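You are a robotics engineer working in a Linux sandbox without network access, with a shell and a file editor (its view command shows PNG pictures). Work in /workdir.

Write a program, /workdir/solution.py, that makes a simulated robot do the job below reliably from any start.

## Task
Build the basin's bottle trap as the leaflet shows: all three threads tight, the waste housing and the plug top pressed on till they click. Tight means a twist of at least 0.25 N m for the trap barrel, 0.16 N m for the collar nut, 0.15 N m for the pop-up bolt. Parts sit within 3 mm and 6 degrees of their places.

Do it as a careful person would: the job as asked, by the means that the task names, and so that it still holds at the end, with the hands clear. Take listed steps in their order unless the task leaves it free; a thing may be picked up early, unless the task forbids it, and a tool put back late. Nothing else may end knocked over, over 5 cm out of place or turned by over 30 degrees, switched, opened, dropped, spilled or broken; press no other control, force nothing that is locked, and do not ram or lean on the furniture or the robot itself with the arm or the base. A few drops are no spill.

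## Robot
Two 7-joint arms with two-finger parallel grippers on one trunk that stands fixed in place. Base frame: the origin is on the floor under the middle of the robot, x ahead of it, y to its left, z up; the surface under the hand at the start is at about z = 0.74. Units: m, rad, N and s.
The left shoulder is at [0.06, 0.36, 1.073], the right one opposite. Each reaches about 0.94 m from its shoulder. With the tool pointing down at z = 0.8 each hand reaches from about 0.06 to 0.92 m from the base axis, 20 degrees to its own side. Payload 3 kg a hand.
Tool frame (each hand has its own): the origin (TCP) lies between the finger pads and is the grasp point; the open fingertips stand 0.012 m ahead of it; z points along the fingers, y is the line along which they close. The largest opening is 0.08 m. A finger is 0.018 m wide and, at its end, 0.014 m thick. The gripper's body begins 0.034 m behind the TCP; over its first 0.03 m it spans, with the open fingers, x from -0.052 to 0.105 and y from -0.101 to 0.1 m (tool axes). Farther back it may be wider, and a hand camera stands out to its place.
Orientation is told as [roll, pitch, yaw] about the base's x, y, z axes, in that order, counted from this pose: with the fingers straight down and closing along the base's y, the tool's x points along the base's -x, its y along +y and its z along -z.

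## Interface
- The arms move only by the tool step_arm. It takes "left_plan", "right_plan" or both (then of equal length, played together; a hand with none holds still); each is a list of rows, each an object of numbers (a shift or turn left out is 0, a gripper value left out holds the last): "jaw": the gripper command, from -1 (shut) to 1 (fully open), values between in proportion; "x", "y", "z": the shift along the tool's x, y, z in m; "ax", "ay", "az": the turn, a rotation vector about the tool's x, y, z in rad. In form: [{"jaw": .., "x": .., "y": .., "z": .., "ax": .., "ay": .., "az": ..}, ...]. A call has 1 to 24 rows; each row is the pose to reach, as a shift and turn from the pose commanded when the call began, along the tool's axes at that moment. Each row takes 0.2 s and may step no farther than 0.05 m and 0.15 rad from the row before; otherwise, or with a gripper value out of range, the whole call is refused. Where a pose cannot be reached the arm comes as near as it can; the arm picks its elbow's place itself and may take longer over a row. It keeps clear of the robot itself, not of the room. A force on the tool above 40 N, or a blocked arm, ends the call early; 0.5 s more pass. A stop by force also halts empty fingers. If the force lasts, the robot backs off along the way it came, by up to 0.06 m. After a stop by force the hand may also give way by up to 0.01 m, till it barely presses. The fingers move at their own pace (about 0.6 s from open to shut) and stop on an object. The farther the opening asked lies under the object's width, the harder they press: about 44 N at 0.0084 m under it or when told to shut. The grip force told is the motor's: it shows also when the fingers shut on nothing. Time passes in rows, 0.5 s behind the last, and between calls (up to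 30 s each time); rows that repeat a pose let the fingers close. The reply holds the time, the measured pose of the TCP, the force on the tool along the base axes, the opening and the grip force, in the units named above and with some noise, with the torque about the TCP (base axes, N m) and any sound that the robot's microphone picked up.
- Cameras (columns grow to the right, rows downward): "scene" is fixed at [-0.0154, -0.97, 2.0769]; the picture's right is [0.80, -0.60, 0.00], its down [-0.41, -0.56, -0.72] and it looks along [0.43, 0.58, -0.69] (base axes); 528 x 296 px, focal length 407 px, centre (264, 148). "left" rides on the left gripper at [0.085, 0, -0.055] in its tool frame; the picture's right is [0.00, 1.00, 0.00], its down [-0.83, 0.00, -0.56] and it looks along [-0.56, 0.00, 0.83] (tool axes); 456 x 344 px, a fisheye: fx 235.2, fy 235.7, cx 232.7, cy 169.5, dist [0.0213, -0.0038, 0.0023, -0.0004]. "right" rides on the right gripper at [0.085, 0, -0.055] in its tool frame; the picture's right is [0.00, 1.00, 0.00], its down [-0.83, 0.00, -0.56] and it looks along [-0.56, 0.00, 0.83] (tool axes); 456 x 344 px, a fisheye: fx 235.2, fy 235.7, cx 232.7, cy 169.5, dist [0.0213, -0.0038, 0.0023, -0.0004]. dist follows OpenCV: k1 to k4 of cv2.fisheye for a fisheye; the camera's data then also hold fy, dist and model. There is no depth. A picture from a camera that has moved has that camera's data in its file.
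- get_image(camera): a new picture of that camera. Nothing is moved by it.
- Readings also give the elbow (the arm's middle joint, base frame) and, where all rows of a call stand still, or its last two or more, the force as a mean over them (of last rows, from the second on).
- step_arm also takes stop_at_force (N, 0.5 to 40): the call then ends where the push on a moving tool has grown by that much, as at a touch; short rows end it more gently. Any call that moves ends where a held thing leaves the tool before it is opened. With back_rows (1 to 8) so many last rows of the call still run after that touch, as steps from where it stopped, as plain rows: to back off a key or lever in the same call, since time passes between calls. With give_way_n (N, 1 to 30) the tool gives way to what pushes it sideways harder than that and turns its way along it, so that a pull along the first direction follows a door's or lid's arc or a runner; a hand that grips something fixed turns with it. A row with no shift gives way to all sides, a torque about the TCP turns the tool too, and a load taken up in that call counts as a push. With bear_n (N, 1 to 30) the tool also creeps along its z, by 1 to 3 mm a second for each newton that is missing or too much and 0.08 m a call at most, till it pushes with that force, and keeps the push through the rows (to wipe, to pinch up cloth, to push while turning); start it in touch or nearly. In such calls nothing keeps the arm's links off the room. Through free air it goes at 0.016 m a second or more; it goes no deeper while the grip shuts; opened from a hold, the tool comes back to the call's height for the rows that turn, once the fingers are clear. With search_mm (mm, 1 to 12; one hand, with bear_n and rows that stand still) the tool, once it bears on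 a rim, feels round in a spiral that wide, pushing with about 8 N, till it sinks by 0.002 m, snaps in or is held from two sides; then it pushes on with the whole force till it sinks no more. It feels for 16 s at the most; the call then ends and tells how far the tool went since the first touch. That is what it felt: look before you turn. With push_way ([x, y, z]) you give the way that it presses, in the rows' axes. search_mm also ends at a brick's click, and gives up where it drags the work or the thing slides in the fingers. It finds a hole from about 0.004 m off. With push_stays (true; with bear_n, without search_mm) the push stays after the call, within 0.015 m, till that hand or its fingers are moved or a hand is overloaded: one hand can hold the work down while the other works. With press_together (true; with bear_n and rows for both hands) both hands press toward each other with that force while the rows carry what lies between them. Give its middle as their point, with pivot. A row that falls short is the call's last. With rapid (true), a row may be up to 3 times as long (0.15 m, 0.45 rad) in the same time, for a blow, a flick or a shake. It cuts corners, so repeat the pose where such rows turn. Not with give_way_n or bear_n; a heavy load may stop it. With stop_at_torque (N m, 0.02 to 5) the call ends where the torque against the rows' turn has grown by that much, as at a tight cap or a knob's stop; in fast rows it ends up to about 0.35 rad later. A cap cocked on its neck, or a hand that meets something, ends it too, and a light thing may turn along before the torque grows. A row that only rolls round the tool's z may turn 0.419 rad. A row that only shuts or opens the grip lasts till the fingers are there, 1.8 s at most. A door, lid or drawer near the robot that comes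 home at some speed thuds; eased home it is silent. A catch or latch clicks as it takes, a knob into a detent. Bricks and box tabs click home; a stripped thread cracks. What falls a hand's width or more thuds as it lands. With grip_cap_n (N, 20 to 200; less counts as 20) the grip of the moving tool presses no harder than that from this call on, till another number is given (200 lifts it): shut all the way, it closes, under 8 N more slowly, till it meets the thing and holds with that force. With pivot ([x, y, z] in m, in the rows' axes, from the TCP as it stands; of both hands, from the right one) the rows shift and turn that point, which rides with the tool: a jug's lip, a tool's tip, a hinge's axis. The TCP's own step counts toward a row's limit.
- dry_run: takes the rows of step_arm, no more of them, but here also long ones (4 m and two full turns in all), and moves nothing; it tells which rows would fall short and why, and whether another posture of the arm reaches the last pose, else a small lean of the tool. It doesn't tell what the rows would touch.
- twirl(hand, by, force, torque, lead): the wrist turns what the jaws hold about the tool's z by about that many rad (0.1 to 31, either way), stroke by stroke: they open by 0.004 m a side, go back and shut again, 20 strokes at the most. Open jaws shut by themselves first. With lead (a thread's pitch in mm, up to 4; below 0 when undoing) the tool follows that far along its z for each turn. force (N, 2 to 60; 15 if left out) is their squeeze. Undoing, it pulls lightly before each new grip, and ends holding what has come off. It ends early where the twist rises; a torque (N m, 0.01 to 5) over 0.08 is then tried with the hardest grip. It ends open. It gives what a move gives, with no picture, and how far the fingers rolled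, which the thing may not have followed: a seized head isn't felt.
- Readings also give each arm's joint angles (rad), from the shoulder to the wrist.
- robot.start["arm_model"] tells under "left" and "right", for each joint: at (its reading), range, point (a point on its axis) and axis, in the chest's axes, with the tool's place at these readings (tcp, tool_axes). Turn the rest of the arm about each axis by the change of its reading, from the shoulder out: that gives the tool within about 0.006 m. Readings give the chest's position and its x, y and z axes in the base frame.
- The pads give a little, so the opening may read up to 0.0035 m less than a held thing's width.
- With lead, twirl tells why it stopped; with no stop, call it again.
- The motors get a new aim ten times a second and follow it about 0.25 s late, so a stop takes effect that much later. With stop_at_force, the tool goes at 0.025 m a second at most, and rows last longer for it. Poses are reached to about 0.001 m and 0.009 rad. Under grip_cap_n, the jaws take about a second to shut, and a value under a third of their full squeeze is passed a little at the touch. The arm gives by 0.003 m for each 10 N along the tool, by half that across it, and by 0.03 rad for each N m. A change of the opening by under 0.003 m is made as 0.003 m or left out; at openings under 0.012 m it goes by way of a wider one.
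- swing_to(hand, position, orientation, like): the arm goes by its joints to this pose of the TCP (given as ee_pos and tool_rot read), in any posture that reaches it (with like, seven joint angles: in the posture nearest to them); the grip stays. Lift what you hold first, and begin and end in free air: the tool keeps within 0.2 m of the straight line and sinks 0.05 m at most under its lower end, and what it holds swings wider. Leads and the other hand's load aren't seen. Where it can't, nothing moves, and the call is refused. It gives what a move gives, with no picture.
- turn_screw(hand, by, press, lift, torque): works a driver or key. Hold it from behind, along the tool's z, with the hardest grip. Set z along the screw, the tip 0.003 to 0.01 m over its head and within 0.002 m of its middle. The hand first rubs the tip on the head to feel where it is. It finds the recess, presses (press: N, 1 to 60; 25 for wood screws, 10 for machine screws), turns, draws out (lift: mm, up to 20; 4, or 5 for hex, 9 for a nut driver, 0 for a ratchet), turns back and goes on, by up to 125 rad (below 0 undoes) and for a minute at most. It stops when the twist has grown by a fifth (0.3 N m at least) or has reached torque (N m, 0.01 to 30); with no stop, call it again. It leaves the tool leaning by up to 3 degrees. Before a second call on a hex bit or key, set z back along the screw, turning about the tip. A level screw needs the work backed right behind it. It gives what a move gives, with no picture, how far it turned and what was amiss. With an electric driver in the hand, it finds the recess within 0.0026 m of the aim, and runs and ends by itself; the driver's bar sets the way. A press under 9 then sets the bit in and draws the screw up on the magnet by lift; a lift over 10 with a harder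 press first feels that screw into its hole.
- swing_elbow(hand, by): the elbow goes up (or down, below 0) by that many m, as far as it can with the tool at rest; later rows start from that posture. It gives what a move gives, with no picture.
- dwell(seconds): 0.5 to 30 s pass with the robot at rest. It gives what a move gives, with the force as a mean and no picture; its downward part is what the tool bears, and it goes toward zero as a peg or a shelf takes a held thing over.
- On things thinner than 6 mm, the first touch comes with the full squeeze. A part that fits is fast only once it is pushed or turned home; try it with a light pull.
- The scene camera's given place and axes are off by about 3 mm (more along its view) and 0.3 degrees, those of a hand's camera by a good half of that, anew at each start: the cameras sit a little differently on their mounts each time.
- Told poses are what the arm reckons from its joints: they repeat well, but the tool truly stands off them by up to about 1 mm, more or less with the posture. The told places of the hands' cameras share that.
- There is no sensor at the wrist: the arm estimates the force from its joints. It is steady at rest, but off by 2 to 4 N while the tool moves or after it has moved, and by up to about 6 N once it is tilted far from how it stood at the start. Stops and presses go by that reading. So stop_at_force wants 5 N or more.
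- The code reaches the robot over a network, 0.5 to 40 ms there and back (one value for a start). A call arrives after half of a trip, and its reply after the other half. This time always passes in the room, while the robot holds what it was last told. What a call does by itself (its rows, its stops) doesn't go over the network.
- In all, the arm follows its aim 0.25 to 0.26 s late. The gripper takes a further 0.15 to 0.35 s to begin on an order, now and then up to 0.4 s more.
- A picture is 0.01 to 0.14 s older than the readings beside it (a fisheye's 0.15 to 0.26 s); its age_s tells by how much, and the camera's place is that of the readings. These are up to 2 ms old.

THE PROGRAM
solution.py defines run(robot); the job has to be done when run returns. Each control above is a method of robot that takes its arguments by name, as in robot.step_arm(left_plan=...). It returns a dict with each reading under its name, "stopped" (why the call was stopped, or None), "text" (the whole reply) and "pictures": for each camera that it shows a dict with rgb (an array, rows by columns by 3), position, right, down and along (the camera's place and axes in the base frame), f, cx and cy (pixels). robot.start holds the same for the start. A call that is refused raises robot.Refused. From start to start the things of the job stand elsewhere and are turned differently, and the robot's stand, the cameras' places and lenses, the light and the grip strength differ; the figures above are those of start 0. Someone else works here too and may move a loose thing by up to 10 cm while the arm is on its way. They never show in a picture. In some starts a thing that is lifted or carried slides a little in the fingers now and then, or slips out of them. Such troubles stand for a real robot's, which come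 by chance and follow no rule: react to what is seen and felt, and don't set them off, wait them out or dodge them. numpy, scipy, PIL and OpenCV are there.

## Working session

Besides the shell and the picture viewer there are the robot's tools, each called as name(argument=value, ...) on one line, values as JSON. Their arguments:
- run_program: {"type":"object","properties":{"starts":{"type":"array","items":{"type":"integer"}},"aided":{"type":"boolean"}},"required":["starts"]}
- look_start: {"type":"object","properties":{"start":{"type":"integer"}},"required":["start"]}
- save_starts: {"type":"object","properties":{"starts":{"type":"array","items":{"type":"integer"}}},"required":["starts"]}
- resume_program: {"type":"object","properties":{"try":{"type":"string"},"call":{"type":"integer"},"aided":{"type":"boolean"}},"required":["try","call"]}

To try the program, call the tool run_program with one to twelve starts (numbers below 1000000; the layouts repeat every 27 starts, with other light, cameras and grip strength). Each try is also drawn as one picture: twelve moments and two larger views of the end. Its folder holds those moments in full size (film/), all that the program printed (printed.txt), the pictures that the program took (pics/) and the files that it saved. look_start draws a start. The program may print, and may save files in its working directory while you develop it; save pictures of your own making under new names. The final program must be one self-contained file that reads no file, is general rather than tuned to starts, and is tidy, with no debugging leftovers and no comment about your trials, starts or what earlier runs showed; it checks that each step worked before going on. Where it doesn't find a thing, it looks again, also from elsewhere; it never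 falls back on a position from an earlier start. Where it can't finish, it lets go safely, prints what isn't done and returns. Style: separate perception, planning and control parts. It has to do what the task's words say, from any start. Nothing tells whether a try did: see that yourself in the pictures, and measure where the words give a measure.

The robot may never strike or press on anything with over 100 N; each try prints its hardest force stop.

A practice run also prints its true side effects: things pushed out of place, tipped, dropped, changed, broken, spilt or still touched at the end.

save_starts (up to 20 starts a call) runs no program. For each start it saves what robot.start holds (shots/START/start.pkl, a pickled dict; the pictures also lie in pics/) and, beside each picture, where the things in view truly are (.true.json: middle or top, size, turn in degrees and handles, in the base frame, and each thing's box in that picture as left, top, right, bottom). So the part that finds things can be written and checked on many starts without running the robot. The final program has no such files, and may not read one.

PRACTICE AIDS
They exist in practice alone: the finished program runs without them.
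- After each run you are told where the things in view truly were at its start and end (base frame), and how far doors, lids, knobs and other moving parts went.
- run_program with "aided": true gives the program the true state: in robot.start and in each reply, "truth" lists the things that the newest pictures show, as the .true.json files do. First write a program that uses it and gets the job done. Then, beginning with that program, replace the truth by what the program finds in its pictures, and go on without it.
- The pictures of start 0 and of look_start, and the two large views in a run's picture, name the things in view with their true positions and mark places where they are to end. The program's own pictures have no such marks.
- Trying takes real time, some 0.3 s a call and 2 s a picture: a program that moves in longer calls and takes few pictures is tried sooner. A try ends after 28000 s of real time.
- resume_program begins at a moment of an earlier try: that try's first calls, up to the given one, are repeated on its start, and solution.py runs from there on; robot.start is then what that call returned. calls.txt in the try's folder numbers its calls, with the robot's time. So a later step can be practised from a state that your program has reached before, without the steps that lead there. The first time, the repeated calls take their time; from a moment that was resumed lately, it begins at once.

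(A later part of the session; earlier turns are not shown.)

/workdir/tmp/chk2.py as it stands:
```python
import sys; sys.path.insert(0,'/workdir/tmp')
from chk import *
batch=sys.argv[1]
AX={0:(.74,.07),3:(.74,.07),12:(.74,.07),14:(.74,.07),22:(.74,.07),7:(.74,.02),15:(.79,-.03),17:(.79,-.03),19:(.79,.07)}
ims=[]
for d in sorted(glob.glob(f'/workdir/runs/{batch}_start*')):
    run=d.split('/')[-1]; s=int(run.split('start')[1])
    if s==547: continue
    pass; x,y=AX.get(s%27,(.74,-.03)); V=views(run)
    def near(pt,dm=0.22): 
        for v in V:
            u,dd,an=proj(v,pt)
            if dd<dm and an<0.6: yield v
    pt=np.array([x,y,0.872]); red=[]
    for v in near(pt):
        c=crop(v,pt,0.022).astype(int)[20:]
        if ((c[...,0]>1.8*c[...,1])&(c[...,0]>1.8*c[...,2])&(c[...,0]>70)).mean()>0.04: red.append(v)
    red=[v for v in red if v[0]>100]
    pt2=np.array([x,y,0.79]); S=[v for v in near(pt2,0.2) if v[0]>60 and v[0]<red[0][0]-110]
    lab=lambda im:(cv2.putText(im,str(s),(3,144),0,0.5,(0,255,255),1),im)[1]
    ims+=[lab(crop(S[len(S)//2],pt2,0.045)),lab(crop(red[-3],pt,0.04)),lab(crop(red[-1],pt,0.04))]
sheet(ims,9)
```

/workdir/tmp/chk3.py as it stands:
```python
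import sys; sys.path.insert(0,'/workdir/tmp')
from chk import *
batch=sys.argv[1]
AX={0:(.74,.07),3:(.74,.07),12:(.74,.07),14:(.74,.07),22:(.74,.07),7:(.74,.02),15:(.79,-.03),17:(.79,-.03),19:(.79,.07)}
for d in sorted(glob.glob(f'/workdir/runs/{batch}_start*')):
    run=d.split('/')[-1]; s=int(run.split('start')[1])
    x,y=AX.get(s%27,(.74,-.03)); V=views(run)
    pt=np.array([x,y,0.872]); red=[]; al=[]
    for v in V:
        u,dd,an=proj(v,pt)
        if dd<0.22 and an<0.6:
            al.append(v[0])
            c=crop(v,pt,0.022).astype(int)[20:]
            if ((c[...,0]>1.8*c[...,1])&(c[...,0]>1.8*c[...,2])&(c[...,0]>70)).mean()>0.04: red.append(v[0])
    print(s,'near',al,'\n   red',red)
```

run_program(starts=[559,560,561,562,563,564,565,566,579,580,581,582])

```text
start 559: the program ran to its end; ended at 1273 s after 808 calls; force stops 0; side effects: none; picture: runs/081_start559/film.png
truly, at the start (base frame, m): hair sieve middle [0.675, -0.004, 0.777], turned -121.0 degrees; base seal middle [0.722, 0.205, 0.759], turned -90.0 degrees; dip tube middle [0.905, 0.265, 0.797], turned -159.0 degrees; tube washer middle [0.862, 0.42, 0.751], turned 21.0 degrees; waste gasket middle [0.722, -0.155, 0.76], turned -90.0 degrees; strainer flange middle [0.794, -0.136, 0.757], turned 2.0 degrees; trap barrel middle [0.717, 0.31, 0.772], turned -173.0 degrees; collar nut middle [0.752, -0.017, 0.758], turned 148.0 degrees; waste housing middle [0.67, 0.096, 0.769], turned 105.0 degrees; pop-up bolt middle [0.86, -0.155, 0.759], turned 58.0 degrees; plug top middle [0.851, -0.294, 0.758], turned -123.0 degrees; trap base middle [0.79, 0.07, 0.776], turned -90.0 degrees; grey draining board middle [0.79, 0.07, 0.755], turned -90.0 degrees
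truly, at the end (base frame, m): base seal middle [0.791, 0.07, 0.792], turned -50.0 degrees; dip tube middle [0.791, 0.069, 0.859], turned 67.0 degrees; waste gasket middle [0.791, 0.069, 0.933], turned -122.0 degrees; strainer flange middle [0.791, 0.069, 0.931], turned -24.0 degrees; trap barrel middle [0.787, 0.053, 0.831], turned -104.0 degrees; collar nut middle [0.791, 0.069, 0.867], turned 35.0 degrees; waste housing middle [0.791, 0.069, 0.913], turned 80.0 degrees; pop-up bolt middle [0.791, 0.069, 0.941], turned -152.0 degrees; plug top middle [0.791, 0.069, 0.971], turned -108.0 degrees
The barrel is tight with a twist of 0.35 N m
The nut is tight with a twist of 0.22 N m
The bolt is tight with a twist of 0.24 N m
The trap is built

start 560: the program ran to its end; ended at 1338 s after 870 calls; force stops 0; side effects: none; picture: runs/081_start560/film.png
truly, at the start (base frame, m): hair sieve middle [0.758, 0.166, 0.777], turned 126.0 degrees; base seal middle [0.672, 0.105, 0.759], turned -90.0 degrees; dip tube middle [0.781, 0.096, 0.797], turned -118.0 degrees; tube washer middle [0.616, 0.054, 0.751], turned -79.0 degrees; waste gasket middle [0.672, -0.255, 0.76], turned -90.0 degrees; strainer flange middle [0.658, -0.166, 0.757], turned -106.0 degrees; trap barrel middle [0.617, 0.307, 0.771], turned -116.0 degrees; collar nut middle [0.637, -0.051, 0.758], turned 74.0 degrees; waste housing middle [0.767, -0.163, 0.769], turned -86.0 degrees; pop-up bolt middle [0.756, -0.336, 0.759], turned 34.0 degrees; plug top middle [0.758, -0.41, 0.755], turned -22.0 degrees; trap base middle [0.74, -0.03, 0.776], turned -90.0 degrees; grey draining board middle [0.74, -0.03, 0.755], turned -90.0 degrees
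truly, at the end (base frame, m): base seal middle [0.74, -0.03, 0.792], turned 76.0 degrees; dip tube middle [0.74, -0.03, 0.859], turned 103.0 degrees; waste gasket middle [0.74, -0.03, 0.933], turned -114.0 degrees; strainer flange middle [0.74, -0.03, 0.931], turned -134.0 degrees; trap barrel middle [0.735, -0.013, 0.831], turned 106.0 degrees; collar nut middle [0.74, -0.03, 0.867], turned -31.0 degrees; waste housing middle [0.74, -0.03, 0.913], turned -112.0 degrees; pop-up bolt middle [0.74, -0.03, 0.941], turned 40.0 degrees; plug top middle [0.74, -0.03, 0.971], turned -22.0 degrees
The barrel is tight with a twist of 0.40 N m
The nut is tight with a twist of 0.30 N m
While fitting the bolt: stopped in row 12 (right hand): the held thing left the tool; the commanded pose is now the measured one
The bolt is tight with a twist of 0.22 N m
The trap is built

start 561: the program ran to its end; ended at 1409 s after 932 calls; force stops 0; side effects: none; picture: runs/081_start561/film.png
truly, at the start (base frame, m): hair sieve middle [0.668, 0.247, 0.777], turned -87.0 degrees; base seal middle [0.672, 0.155, 0.759], turned -90.0 degrees; dip tube middle [0.851, 0.358, 0.797], turned -128.0 degrees; tube washer middle [0.711, 0.09, 0.751], turned -117.0 degrees; waste gasket middle [0.672, -0.205, 0.76], turned -90.0 degrees; strainer flange middle [0.827, -0.159, 0.757], turned 91.0 degrees; trap barrel middle [0.603, 0.043, 0.767], turned -7.0 degrees; collar nut middle [0.732, -0.083, 0.758], turned -95.0 degrees; waste housing middle [0.806, -0.063, 0.769], turned -98.0 degrees; pop-up bolt middle [0.744, -0.157, 0.759], turned -43.0 degrees; plug top middle [0.752, -0.32, 0.758], turned 14.0 degrees; trap base middle [0.74, 0.02, 0.776],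 turned -90.0 degrees; grey draining board middle [0.74, 0.02, 0.755], turned -90.0 degrees
truly, at the end (base frame, m): base seal middle [0.742, 0.02, 0.792], turned 135.0 degrees; dip tube middle [0.741, 0.02, 0.859], turned 74.0 degrees; waste gasket middle [0.741, 0.02, 0.933], turned -148.0 degrees; strainer flange middle [0.741, 0.02, 0.931], turned 67.0 degrees; trap barrel middle [0.737, 0.003, 0.831], turned -102.0 degrees; collar nut middle [0.741, 0.02, 0.867], turned 124.0 degrees; waste housing middle [0.741, 0.02, 0.913], turned -110.0 degrees; pop-up bolt middle [0.741, 0.02, 0.941], turned -103.0 degrees; plug top middle [0.741, 0.02, 0.971], turned 36.0 degrees
The barrel is tight with a twist of 0.40 N m
The nut is tight with a twist of 0.23 N m
The bolt is tight with a twist of 0.20 N m
The trap is built

start 562: the program ran to its end; ended at 1679 s after 1053 calls; force stops 0; side effects: none; picture: runs/081_start562/film.png
truly, at the start (base frame, m): hair sieve middle [0.811, 0.258, 0.777], turned -66.0 degrees; base seal middle [0.672, 0.205, 0.759], turned -90.0 degrees; dip tube middle [0.84, 0.4, 0.797], turned 31.0 degrees; tube washer middle [0.813, 0.023, 0.751], turned 139.0 degrees; waste gasket middle [0.672, -0.155, 0.76], turned -90.0 degrees; strainer flange middle [0.634, 0.035, 0.757], turned 124.0 degrees; trap barrel middle [0.682, 0.381, 0.772], turned -7.0 degrees; collar nut middle [0.731, -0.239, 0.758], turned 123.0 degrees; waste housing middle [0.818, -0.207, 0.769], turned -80.0 degrees; pop-up bolt middle [0.739, -0.064, 0.759], turned 151.0 degrees; plug top middle [0.824, -0.308, 0.756], turned -137.0 degrees
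truly, at the end (base frame, m): base seal middle [0.74, 0.069, 0.792], turned 173.0 degrees; dip tube middle [0.741, 0.069, 0.859], turned -125.0 degrees; waste gasket middle [0.741, 0.069, 0.933], turned -110.0 degrees; strainer flange middle [0.741, 0.069, 0.931], turned 109.0 degrees; trap barrel middle [0.736, 0.053, 0.831], turned -107.0 degrees; collar nut middle [0.741, 0.069, 0.867], turned -21.0 degrees; waste housing middle [0.741, 0.069, 0.913], turned -40.0 degrees; pop-up bolt middle [0.741, 0.069, 0.941], turned -174.0 degrees; plug top middle [0.741, 0.069, 0.971], turned 93.0 degrees
The barrel is tight with a twist of 0.40 N m
The nut is tight with a twist of 0.27 N m
The bolt is tight with a twist of 0.20 N m
While fitting the plug: stopped in row 16 (right hand): the held thing left the tool; the commanded pose is now the measured one
While fitting the plug: stopped in row 6 (left hand): the held thing left the tool; the commanded pose is now the measured one
The trap is built

start 563: the program ran to its end; ended at 1426 s after 960 calls; force stops 0; side effects: none; picture: runs/081_start563/film.png
truly, at the start (base frame, m): hair sieve middle [0.835, 0.355, 0.777], turned -110.0 degrees; base seal middle [0.672, 0.155, 0.759], turned -90.0 degrees; dip tube middle [0.701, 0.236, 0.797], turned 90.0 degrees; tube washer middle [0.874, 0.25, 0.749], turned -60.0 degrees; waste gasket middle [0.672, -0.205, 0.76], turned -90.0 degrees; strainer flange middle [0.826, 0.038, 0.757], turned 95.0 degrees; trap barrel middle [0.663, 0.362, 0.772], turned 21.0 degrees; collar nut middle [0.716, -0.288, 0.758], turned -105.0 degrees; waste housing middle [0.658, 0.072, 0.769], turned -130.0 degrees; pop-up bolt middle [0.737, -0.194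, 0.759], turned 133.0 degrees; plug top middle [0.835, -0.314, 0.758], turned 79.0 degrees; trap base middle [0.74, 0.02, 0.776], turned -90.0 degrees; grey draining board middle [0.74, 0.02, 0.755], turned -90.0 degrees
truly, at the end (base frame, m): base seal middle [0.74, 0.019, 0.792], turned 53.0 degrees; dip tube middle [0.741, 0.02, 0.859], turned -87.0 degrees; waste gasket middle [0.74, 0.02, 0.933], turned -131.0 degrees; strainer flange middle [0.74, 0.02, 0.931], turned 65.0 degrees; trap barrel middle [0.737, 0.003, 0.831], turned -103.0 degrees; collar nut middle [0.741, 0.02, 0.867], turned -27.0 degrees; waste housing middle [0.741, 0.02, 0.913], turned -160.0 degrees; pop-up bolt middle [0.741, 0.02, 0.941], turned 126.0 degrees; plug top middle [0.741, 0.02, 0.971], turned 90.0 degrees
The barrel is tight with a twist of 0.40 N m
No view from there: the left hand has no free way
No view from there: the left hand has no free way
The nut is tight with a twist of 0.30 N m
The bolt is tight with a twist of 0.24 N m
The trap is built

start 564: the program ran to its end; ended at 1950 s after 1286 calls; force stops 0; side effects: none; picture: runs/081_start564/film.png
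truly, at the start (base frame, m): hair sieve middle [0.653, 0.021, 0.777], turned -165.0 degrees; base seal middle [0.672, 0.205, 0.759], turned -90.0 degrees; dip tube middle [0.65, 0.389, 0.797], turned 136.0 degrees; tube washer middle [0.873, 0.384, 0.75], turned 124.0 degrees; waste gasket middle [0.672, -0.155, 0.76], turned -90.0 degrees; strainer flange middle [0.806, -0.19, 0.757], turned 93.0 degrees; trap barrel middle [0.813, 0.27, 0.772], turned -177.0 degrees; collar nut middle [0.62, 0.131, 0.758], turned 159.0 degrees; waste housing middle [0.817, 0.082, 0.769], turned -88.0 degrees; pop-up bolt middle [0.855, -0.257, 0.759], turned 145.0 degrees; plug top middle [0.761, -0.299, 0.758], turned -30.0 degrees
truly, at the end (base frame, m): base seal middle [0.741, 0.071, 0.792], turned -23.0 degrees; dip tube middle [0.741, 0.071, 0.859], turned -78.0 degrees; waste gasket middle [0.74, 0.071, 0.933], turned -115.0 degrees; strainer flange middle [0.741, 0.07, 0.931], turned 140.0 degrees; trap barrel middle [0.74, 0.087, 0.831], turned 93.0 degrees; collar nut middle [0.741, 0.07, 0.867], turned -26.0 degrees; waste housing middle [0.741, 0.071, 0.913], turned -115.0 degrees; pop-up bolt middle [0.741, 0.071, 0.941], turned -172.0 degrees; plug top middle [0.741, 0.071, 0.971], turned 70.0 degrees
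The barrel is tight with a twist of 0.33 N m
The nut is tight with a twist of 0.21 N m
While fitting the bolt: no hand can take the bolt to the trap
While fitting the bolt: no hand can take the bolt to the trap
While fitting the bolt: no hand can take the bolt to the trap
While fitting the bolt: the left hand has no free way
The bolt is tight with a twist of 0.22 N m
The trap is built

start 565: the program ran to its end; ended at 1382 s after 907 calls; force stops 0; side effects: none; picture: runs/081_start565/film.png
truly, at the start (base frame, m): hair sieve middle [0.746, -0.137, 0.777], turned 169.0 degrees; base seal middle [0.672, 0.105, 0.759], turned -90.0 degrees; dip tube middle [0.894, 0.385, 0.756], turned 133.0 degrees; tube washer middle [0.746, 0.319, 0.751], turned 34.0 degrees; waste gasket middle [0.672, -0.255, 0.76], turned -90.0 degrees; strainer flange middle [0.817, -0.08, 0.757], turned 3.0 degrees; trap barrel middle [0.768, 0.205, 0.772], turned 164.0 degrees; collar nut middle [0.665, -0.004, 0.758], turned 17.0 degrees; waste housing middle [0.666, -0.107, 0.769], turned -158.0 degrees; pop-up bolt middle [0.717, -0.39, 0.759], turned 77.0 degrees; plug top middle [0.792, -0.36, 0.758], turned 35.0 degrees; trap base middle [0.74, -0.03, 0.776], turned -90.0 degrees; grey draining board middle [0.74, -0.03, 0.755], turned -90.0 degrees
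truly, at the end (base frame, m): base seal middle [0.741, -0.03, 0.792], turned 56.0 degrees; dip tube middle [0.741, -0.03, 0.859], turned -58.0 degrees; waste gasket middle [0.74, -0.03, 0.933], turned -116.0 degrees; strainer flange middle [0.74, -0.031, 0.931], turned -40.0 degrees; trap barrel middle [0.737, -0.047, 0.831], turned -101.0 degrees; collar nut middle [0.741, -0.03, 0.867], turned -102.0 degrees; waste housing middle [0.741, -0.03, 0.913], turned 174.0 degrees; pop-up bolt middle [0.741, -0.03, 0.941], turned 159.0 degrees; plug top middle [0.741, -0.03, 0.971], turned 32.0 degrees
The barrel is tight with a twist of 0.58 N m
While fitting the washer: the washer does not sit right on the trap
The nut is tight with a twist of 0.46 N m
The bolt is tight with a twist of 0.23 N m
The trap is built

start 566: the program ran to its end; ended at 1638 s after 1054 calls; force stops 0; side effects: none; picture: runs/081_start566/film.png
truly, at the start (base frame, m): hair sieve middle [0.78, 0.048, 0.777], turned -81.0 degrees; base seal middle [0.672, 0.105, 0.759], turned -90.0 degrees; dip tube middle [0.818, 0.318, 0.797], turned -157.0 degrees; tube washer middle [0.659, 0.066, 0.751], turned 117.0 degrees; waste gasket middle [0.672, -0.255, 0.76], turned -90.0 degrees; strainer flange middle [0.788, -0.226, 0.757], turned 156.0 degrees; trap barrel middle [0.748, 0.215, 0.772], turned 109.0 degrees; collar nut middle [0.631, -0.153, 0.758], turned 23.0 degrees; waste housing middle [0.824, -0.078, 0.769], turned 170.0 degrees; pop-up bolt middle [0.741, -0.107, 0.759], turned 168.0 degrees; plug top middle [0.815, -0.399, 0.758], turned 123.0 degrees; trap base middle [0.74, -0.03, 0.776], turned -90.0 degrees
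truly, at the end (base frame, m): base seal middle [0.741, -0.029, 0.792], turned -65.0 degrees; dip tube middle [0.741, -0.029, 0.859], turned -120.0 degrees; waste gasket middle [0.74, -0.029, 0.933], turned -119.0 degrees; strainer flange middle [0.741, -0.028, 0.931], turned 129.0 degrees; trap barrel middle [0.735, -0.013, 0.831], turned 110.0 degrees; collar nut middle [0.741, -0.029, 0.867], turned 141.0 degrees; waste housing middle [0.741, -0.029, 0.913], turned 144.0 degrees; pop-up bolt middle [0.741, -0.029, 0.941], turned 163.0 degrees; plug top middle [0.741, -0.029, 0.971], turned 121.0 degrees
The barrel is tight with a twist of 0.55 N m
While fitting the washer: something is in the fingers' way
While fitting the washer: stopped in row 5 (left hand): the held thing left the tool; the commanded pose is now the measured one
While fitting the washer: stopped in row 16 (right hand): the held thing left the tool; the commanded pose is now the measured one
The nut is tight with a twist of 0.33 N m
The bolt is tight with a twist of 0.20 N m
The trap is built

start 579: the program ran to its end; ended at 1569 s after 984 calls; force stops 0; side effects: none; picture: runs/081_start579/film.png
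truly, at the start (base frame, m): hair sieve middle [0.778, 0.161, 0.777], turned -32.0 degrees; base seal middle [0.672, 0.205, 0.759], turned -90.0 degrees; dip tube middle [0.742, 0.351, 0.797], turned -166.0 degrees; tube washer middle [0.689, 0.423, 0.751], turned 83.0 degrees; waste gasket middle [0.672, -0.155, 0.76], turned -90.0 degrees; strainer flange middle [0.802, -0.155, 0.757], turned -90.0 degrees; trap barrel middle [0.865, 0.325, 0.772], turned -97.0 degrees; collar nut middle [0.605, -0.084, 0.757], turned 98.0 degrees; waste housing middle [0.75, -0.044, 0.769], turned -75.0 degrees; pop-up bolt middle [0.66, 0.006, 0.759], turned -17.0 degrees; plug top middle [0.714, -0.29, 0.758], turned 114.0 degrees; trap base middle [0.74, 0.07, 0.776], turned -90.0 degrees; grey draining board middle [0.74, 0.07, 0.755], turned -90.0 degrees
truly, at the end (base frame, m): base seal middle [0.741, 0.07, 0.792], turned 149.0 degrees; dip tube middle [0.741, 0.069, 0.859], turned 6.0 degrees; waste gasket middle [0.741, 0.069, 0.933], turned -179.0 degrees; strainer flange middle [0.741, 0.07, 0.931], turned -104.0 degrees; trap barrel middle [0.73, 0.056, 0.831], turned -128.0 degrees; collar nut middle [0.741, 0.069, 0.867], turned -5.0 degrees; waste housing middle [0.741, 0.069, 0.913], turned 166.0 degrees; pop-up bolt middle [0.741, 0.069, 0.941], turned -141.0 degrees; plug top middle [0.741, 0.069, 0.971], turned -41.0 degrees
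The barrel is tight with a twist of 0.38 N m
The nut is tight with a twist of 0.29 N m
No view from there: the right hand has no free way
While fitting the bolt: the flange is not to be seen under the bolt
The bolt is tight with a twist of 0.22 N m
The trap is built

start 580: the program ran to its end; ended at 1360 s after 892 calls; force stops 0; side effects: none; picture: runs/081_start580/film.png
truly, at the start (base frame, m): hair sieve middle [0.769, 0.139, 0.777], turned 150.0 degrees; base seal middle [0.672, 0.105, 0.759], turned -90.0 degrees; dip tube middle [0.761, 0.253, 0.797], turned 14.0 degrees; tube washer middle [0.815, -0.049, 0.751], turned 123.0 degrees; waste gasket middle [0.672, -0.255, 0.76], turned -90.0 degrees; strainer flange middle [0.821, -0.273, 0.757], turned -4.0 degrees; trap barrel middle [0.618, 0.03, 0.77], turned 167.0 degrees; collar nut middle [0.633, -0.121, 0.758], turned -132.0 degrees; waste housing middle [0.728, -0.142, 0.769], turned 138.0 degrees; pop-up bolt middle [0.734, -0.28, 0.759], turned 123.0 degrees; plug top middle [0.812, -0.379, 0.758], turned 116.0 degrees; trap base middle [0.74, -0.03, 0.776], turned -90.0 degrees; grey draining board middle [0.74, -0.03, 0.755], turned -90.0 degrees
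truly, at the end (base frame, m): base seal middle [0.74, -0.028, 0.792], turned -91.0 degrees; dip tube middle [0.74, -0.028, 0.859], turned -60.0 degrees; waste gasket middle [0.74, -0.028, 0.933], turned -115.0 degrees; strainer flange middle [0.74, -0.028, 0.931], turned -30.0 degrees; trap barrel middle [0.738, -0.012, 0.831], turned 96.0 degrees; collar nut middle [0.74, -0.029, 0.867], turned -137.0 degrees; waste housing middle [0.74, -0.028, 0.913], turned 114.0 degrees; pop-up bolt middle [0.74, -0.028, 0.941], turned 162.0 degrees; plug top middle [0.74, -0.028, 0.971], turned 111.0 degrees
The barrel is tight with a twist of 0.35 N m
The nut is tight with a twist of 0.23 N m
The bolt is tight with a twist of 0.22 N m
The trap is built

start 581: the program ran to its end; ended at 1438 s after 893 calls; force stops 0; side effects: none; picture: runs/081_start581/film.png
truly, at the start (base frame, m): hair sieve middle [0.76, 0.199, 0.777], turned -81.0 degrees; base seal middle [0.672, 0.205, 0.759], turned -90.0 degrees; dip tube middle [0.646, 0.29, 0.797], turned -7.0 degrees; tube washer middle [0.782, 0.447, 0.749], turned -14.0 degrees; waste gasket middle [0.672, -0.155, 0.76], turned -90.0 degrees; strainer flange middle [0.802, -0.155, 0.757], turned -90.0 degrees; trap barrel middle [0.617, 0.385, 0.77], turned 173.0 degrees; collar nut middle [0.647, 0.044, 0.758], turned -94.0 degrees; waste housing middle [0.634, -0.236, 0.77], turned -51.0 degrees; pop-up bolt middle [0.742, -0.008, 0.759], turned -124.0 degrees; plug top middle [0.796, -0.282, 0.758], turned 149.0 degrees; trap base middle [0.74, 0.07, 0.776], turned -90.0 degrees; grey draining board middle [0.74, 0.07, 0.755], turned -90.0 degrees
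truly, at the end (base frame, m): base seal middle [0.741, 0.07, 0.792], turned 41.0 degrees; dip tube middle [0.741, 0.07, 0.859], turned 91.0 degrees; waste gasket middle [0.741, 0.07, 0.933], turned -114.0 degrees; strainer flange middle [0.741, 0.07, 0.931], turned -42.0 degrees; trap barrel middle [0.735, 0.054, 0.831], turned -112.0 degrees; collar nut middle [0.741, 0.07, 0.867], turned 37.0 degrees; waste housing middle [0.741, 0.07, 0.913], turned 146.0 degrees; pop-up bolt middle [0.741, 0.07, 0.941], turned 117.0 degrees; plug top middle [0.741, 0.07, 0.971], turned 156.0 degrees
The barrel is tight with a twist of 0.36 N m
The nut is tight with a twist of 0.23 N m
The bolt is tight with a twist of 0.20 N m
The trap is built

start 582: the program ran to its end; ended at 1967 s after 1153 calls; force stops 0; side effects: none; picture: runs/081_start582/film.png
truly, at the start (base frame, m): hair sieve middle [0.691, 0.213, 0.777], turned -33.0 degrees; base seal middle [0.722, 0.105, 0.759], turned -90.0 degrees; dip tube middle [0.838, 0.041, 0.797], turned -164.0 degrees; tube washer middle [0.881, 0.222, 0.751], turned -136.0 degrees; waste gasket middle [0.722, -0.255, 0.76], turned -90.0 degrees; strainer flange middle [0.692, 0.004, 0.757], turned -118.0 degrees; trap barrel middle [0.778, 0.259, 0.772], turned 80.0 degrees; collar nut middle [0.775, -0.343, 0.758], turned 89.0 degrees; waste housing middle [0.819, -0.135, 0.769], turned 123.0 degrees; pop-up bolt middle [0.685, -0.091, 0.759], turned 30.0 degrees; plug top middle [0.858, -0.388, 0.758], turned 122.0 degrees; trap base middle [0.79, -0.03, 0.776], turned -90.0 degrees
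truly, at the end (base frame, m): base seal middle [0.789, -0.029, 0.792], turned -97.0 degrees; dip tube middle [0.789, -0.03, 0.859], turned -24.0 degrees; waste gasket middle [0.789, -0.03, 0.933], turned 32.0 degrees; strainer flange middle [0.789, -0.029, 0.931], turned -96.0 degrees; trap barrel middle [0.785, -0.013, 0.831], turned 104.0 degrees; collar nut middle [0.789, -0.03, 0.867], turned -44.0 degrees; waste housing middle [0.789, -0.03, 0.913], turned 84.0 degrees; pop-up bolt middle [0.789, -0.03, 0.941], turned 1.0 degrees; plug top middle [0.789, -0.03, 0.971], turned 138.0 degrees
While fitting the barrel: the left arm fell short of its aim
While fitting the barrel: the right hand has shut to 0.0525 m, not to 0.0400 m
The barrel is tight with a twist of 0.42 N m
While fitting the tube: stopped in row 6 (left hand): the held thing left the tool; the commanded pose is now the measured one
The nut is tight with a twist of 0.32 N m
While fitting the gasket: stopped in row 15 (right hand): the held thing left the tool; the commanded pose is now the measured one
While fitting the bolt: stopped in row 7 (right hand): the held thing left the tool; the commanded pose is now the measured one
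The bolt is tight with a twist of 0.20 N m
The trap is built
```

```bash
cd /workdir && sed -i 's/^AX={/AX={21:(.74,.02),23:(.74,.02),24:(.74,.07),/' tmp/chk2.py tmp/chk3.py && python tmp/chk3.py 081 | grep -B1 red | grep -v '^--' | sed 's/near.*//' | paste - - && python tmp/chk2.py 081 && cmp solution.py tmp/solution_081.py && echo same
```

```text
559 	   red [355, 361, 380, 383]
560 	   red [369, 374, 398, 401]
561 	   red [439, 445, 464, 468]
562 	   red [25, 411, 415, 419, 430, 435, 439, 457, 461, 482, 485]
563 	   red [464, 468, 489, 492]
564 	   red [404, 409, 432, 435]
565 	   red [402, 406, 411, 414, 417, 421, 424, 427, 430, 434, 437, 443, 446, 480, 486, 491, 504, 507]
566 	   red [615, 619, 637, 640]
579 	   red [398, 402, 425, 428]
580 	   red [6, 416, 420, 439, 442]
581 	   red [406, 412, 432, 435]
582 	   red [531, 535, 557, 560]
same
```

View /workdir/tmp/a.png

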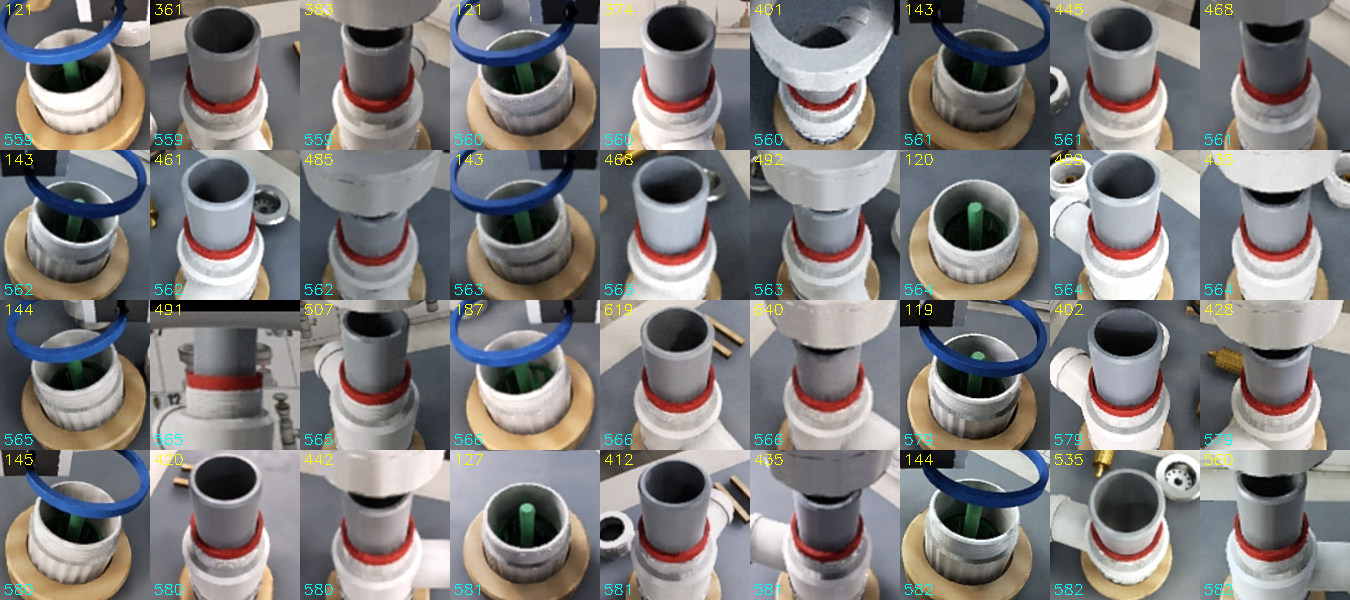

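View /workdir/runs/081_start582/film.png

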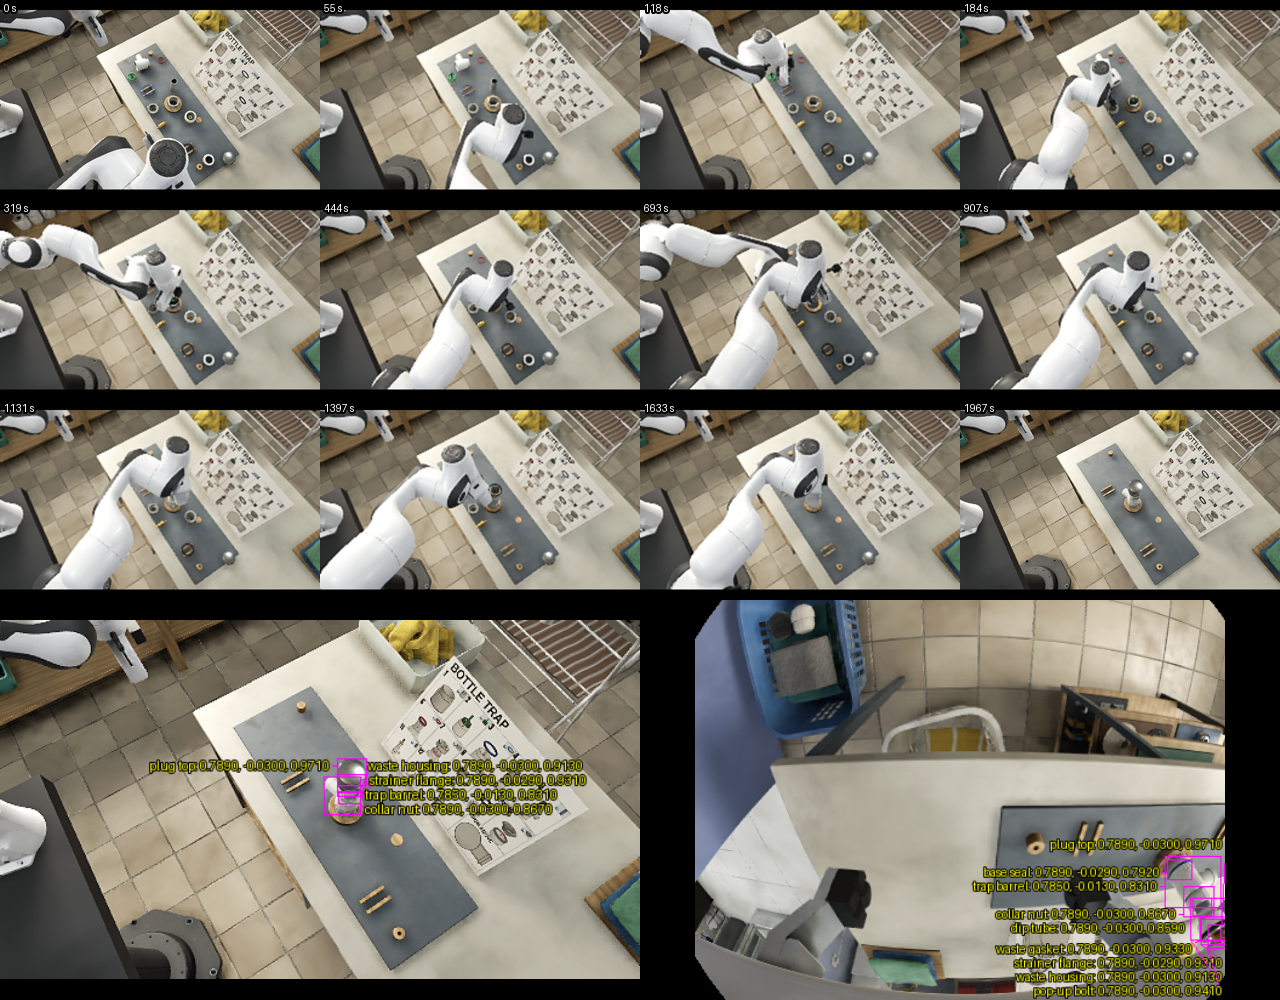

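```bash
cd /workdir && cmp solution.py tmp/solution_081.py && echo same && python3 -m py_compile solution.py && echo compiles && wc solution.py && grep -nE "open\(|truth|pickle|imwrite|np\.save|np\.load|imread|debug|DEBUG" solution.py | head -20
```

```text
same
compiles
  2956  18386 154605 solution.py
```

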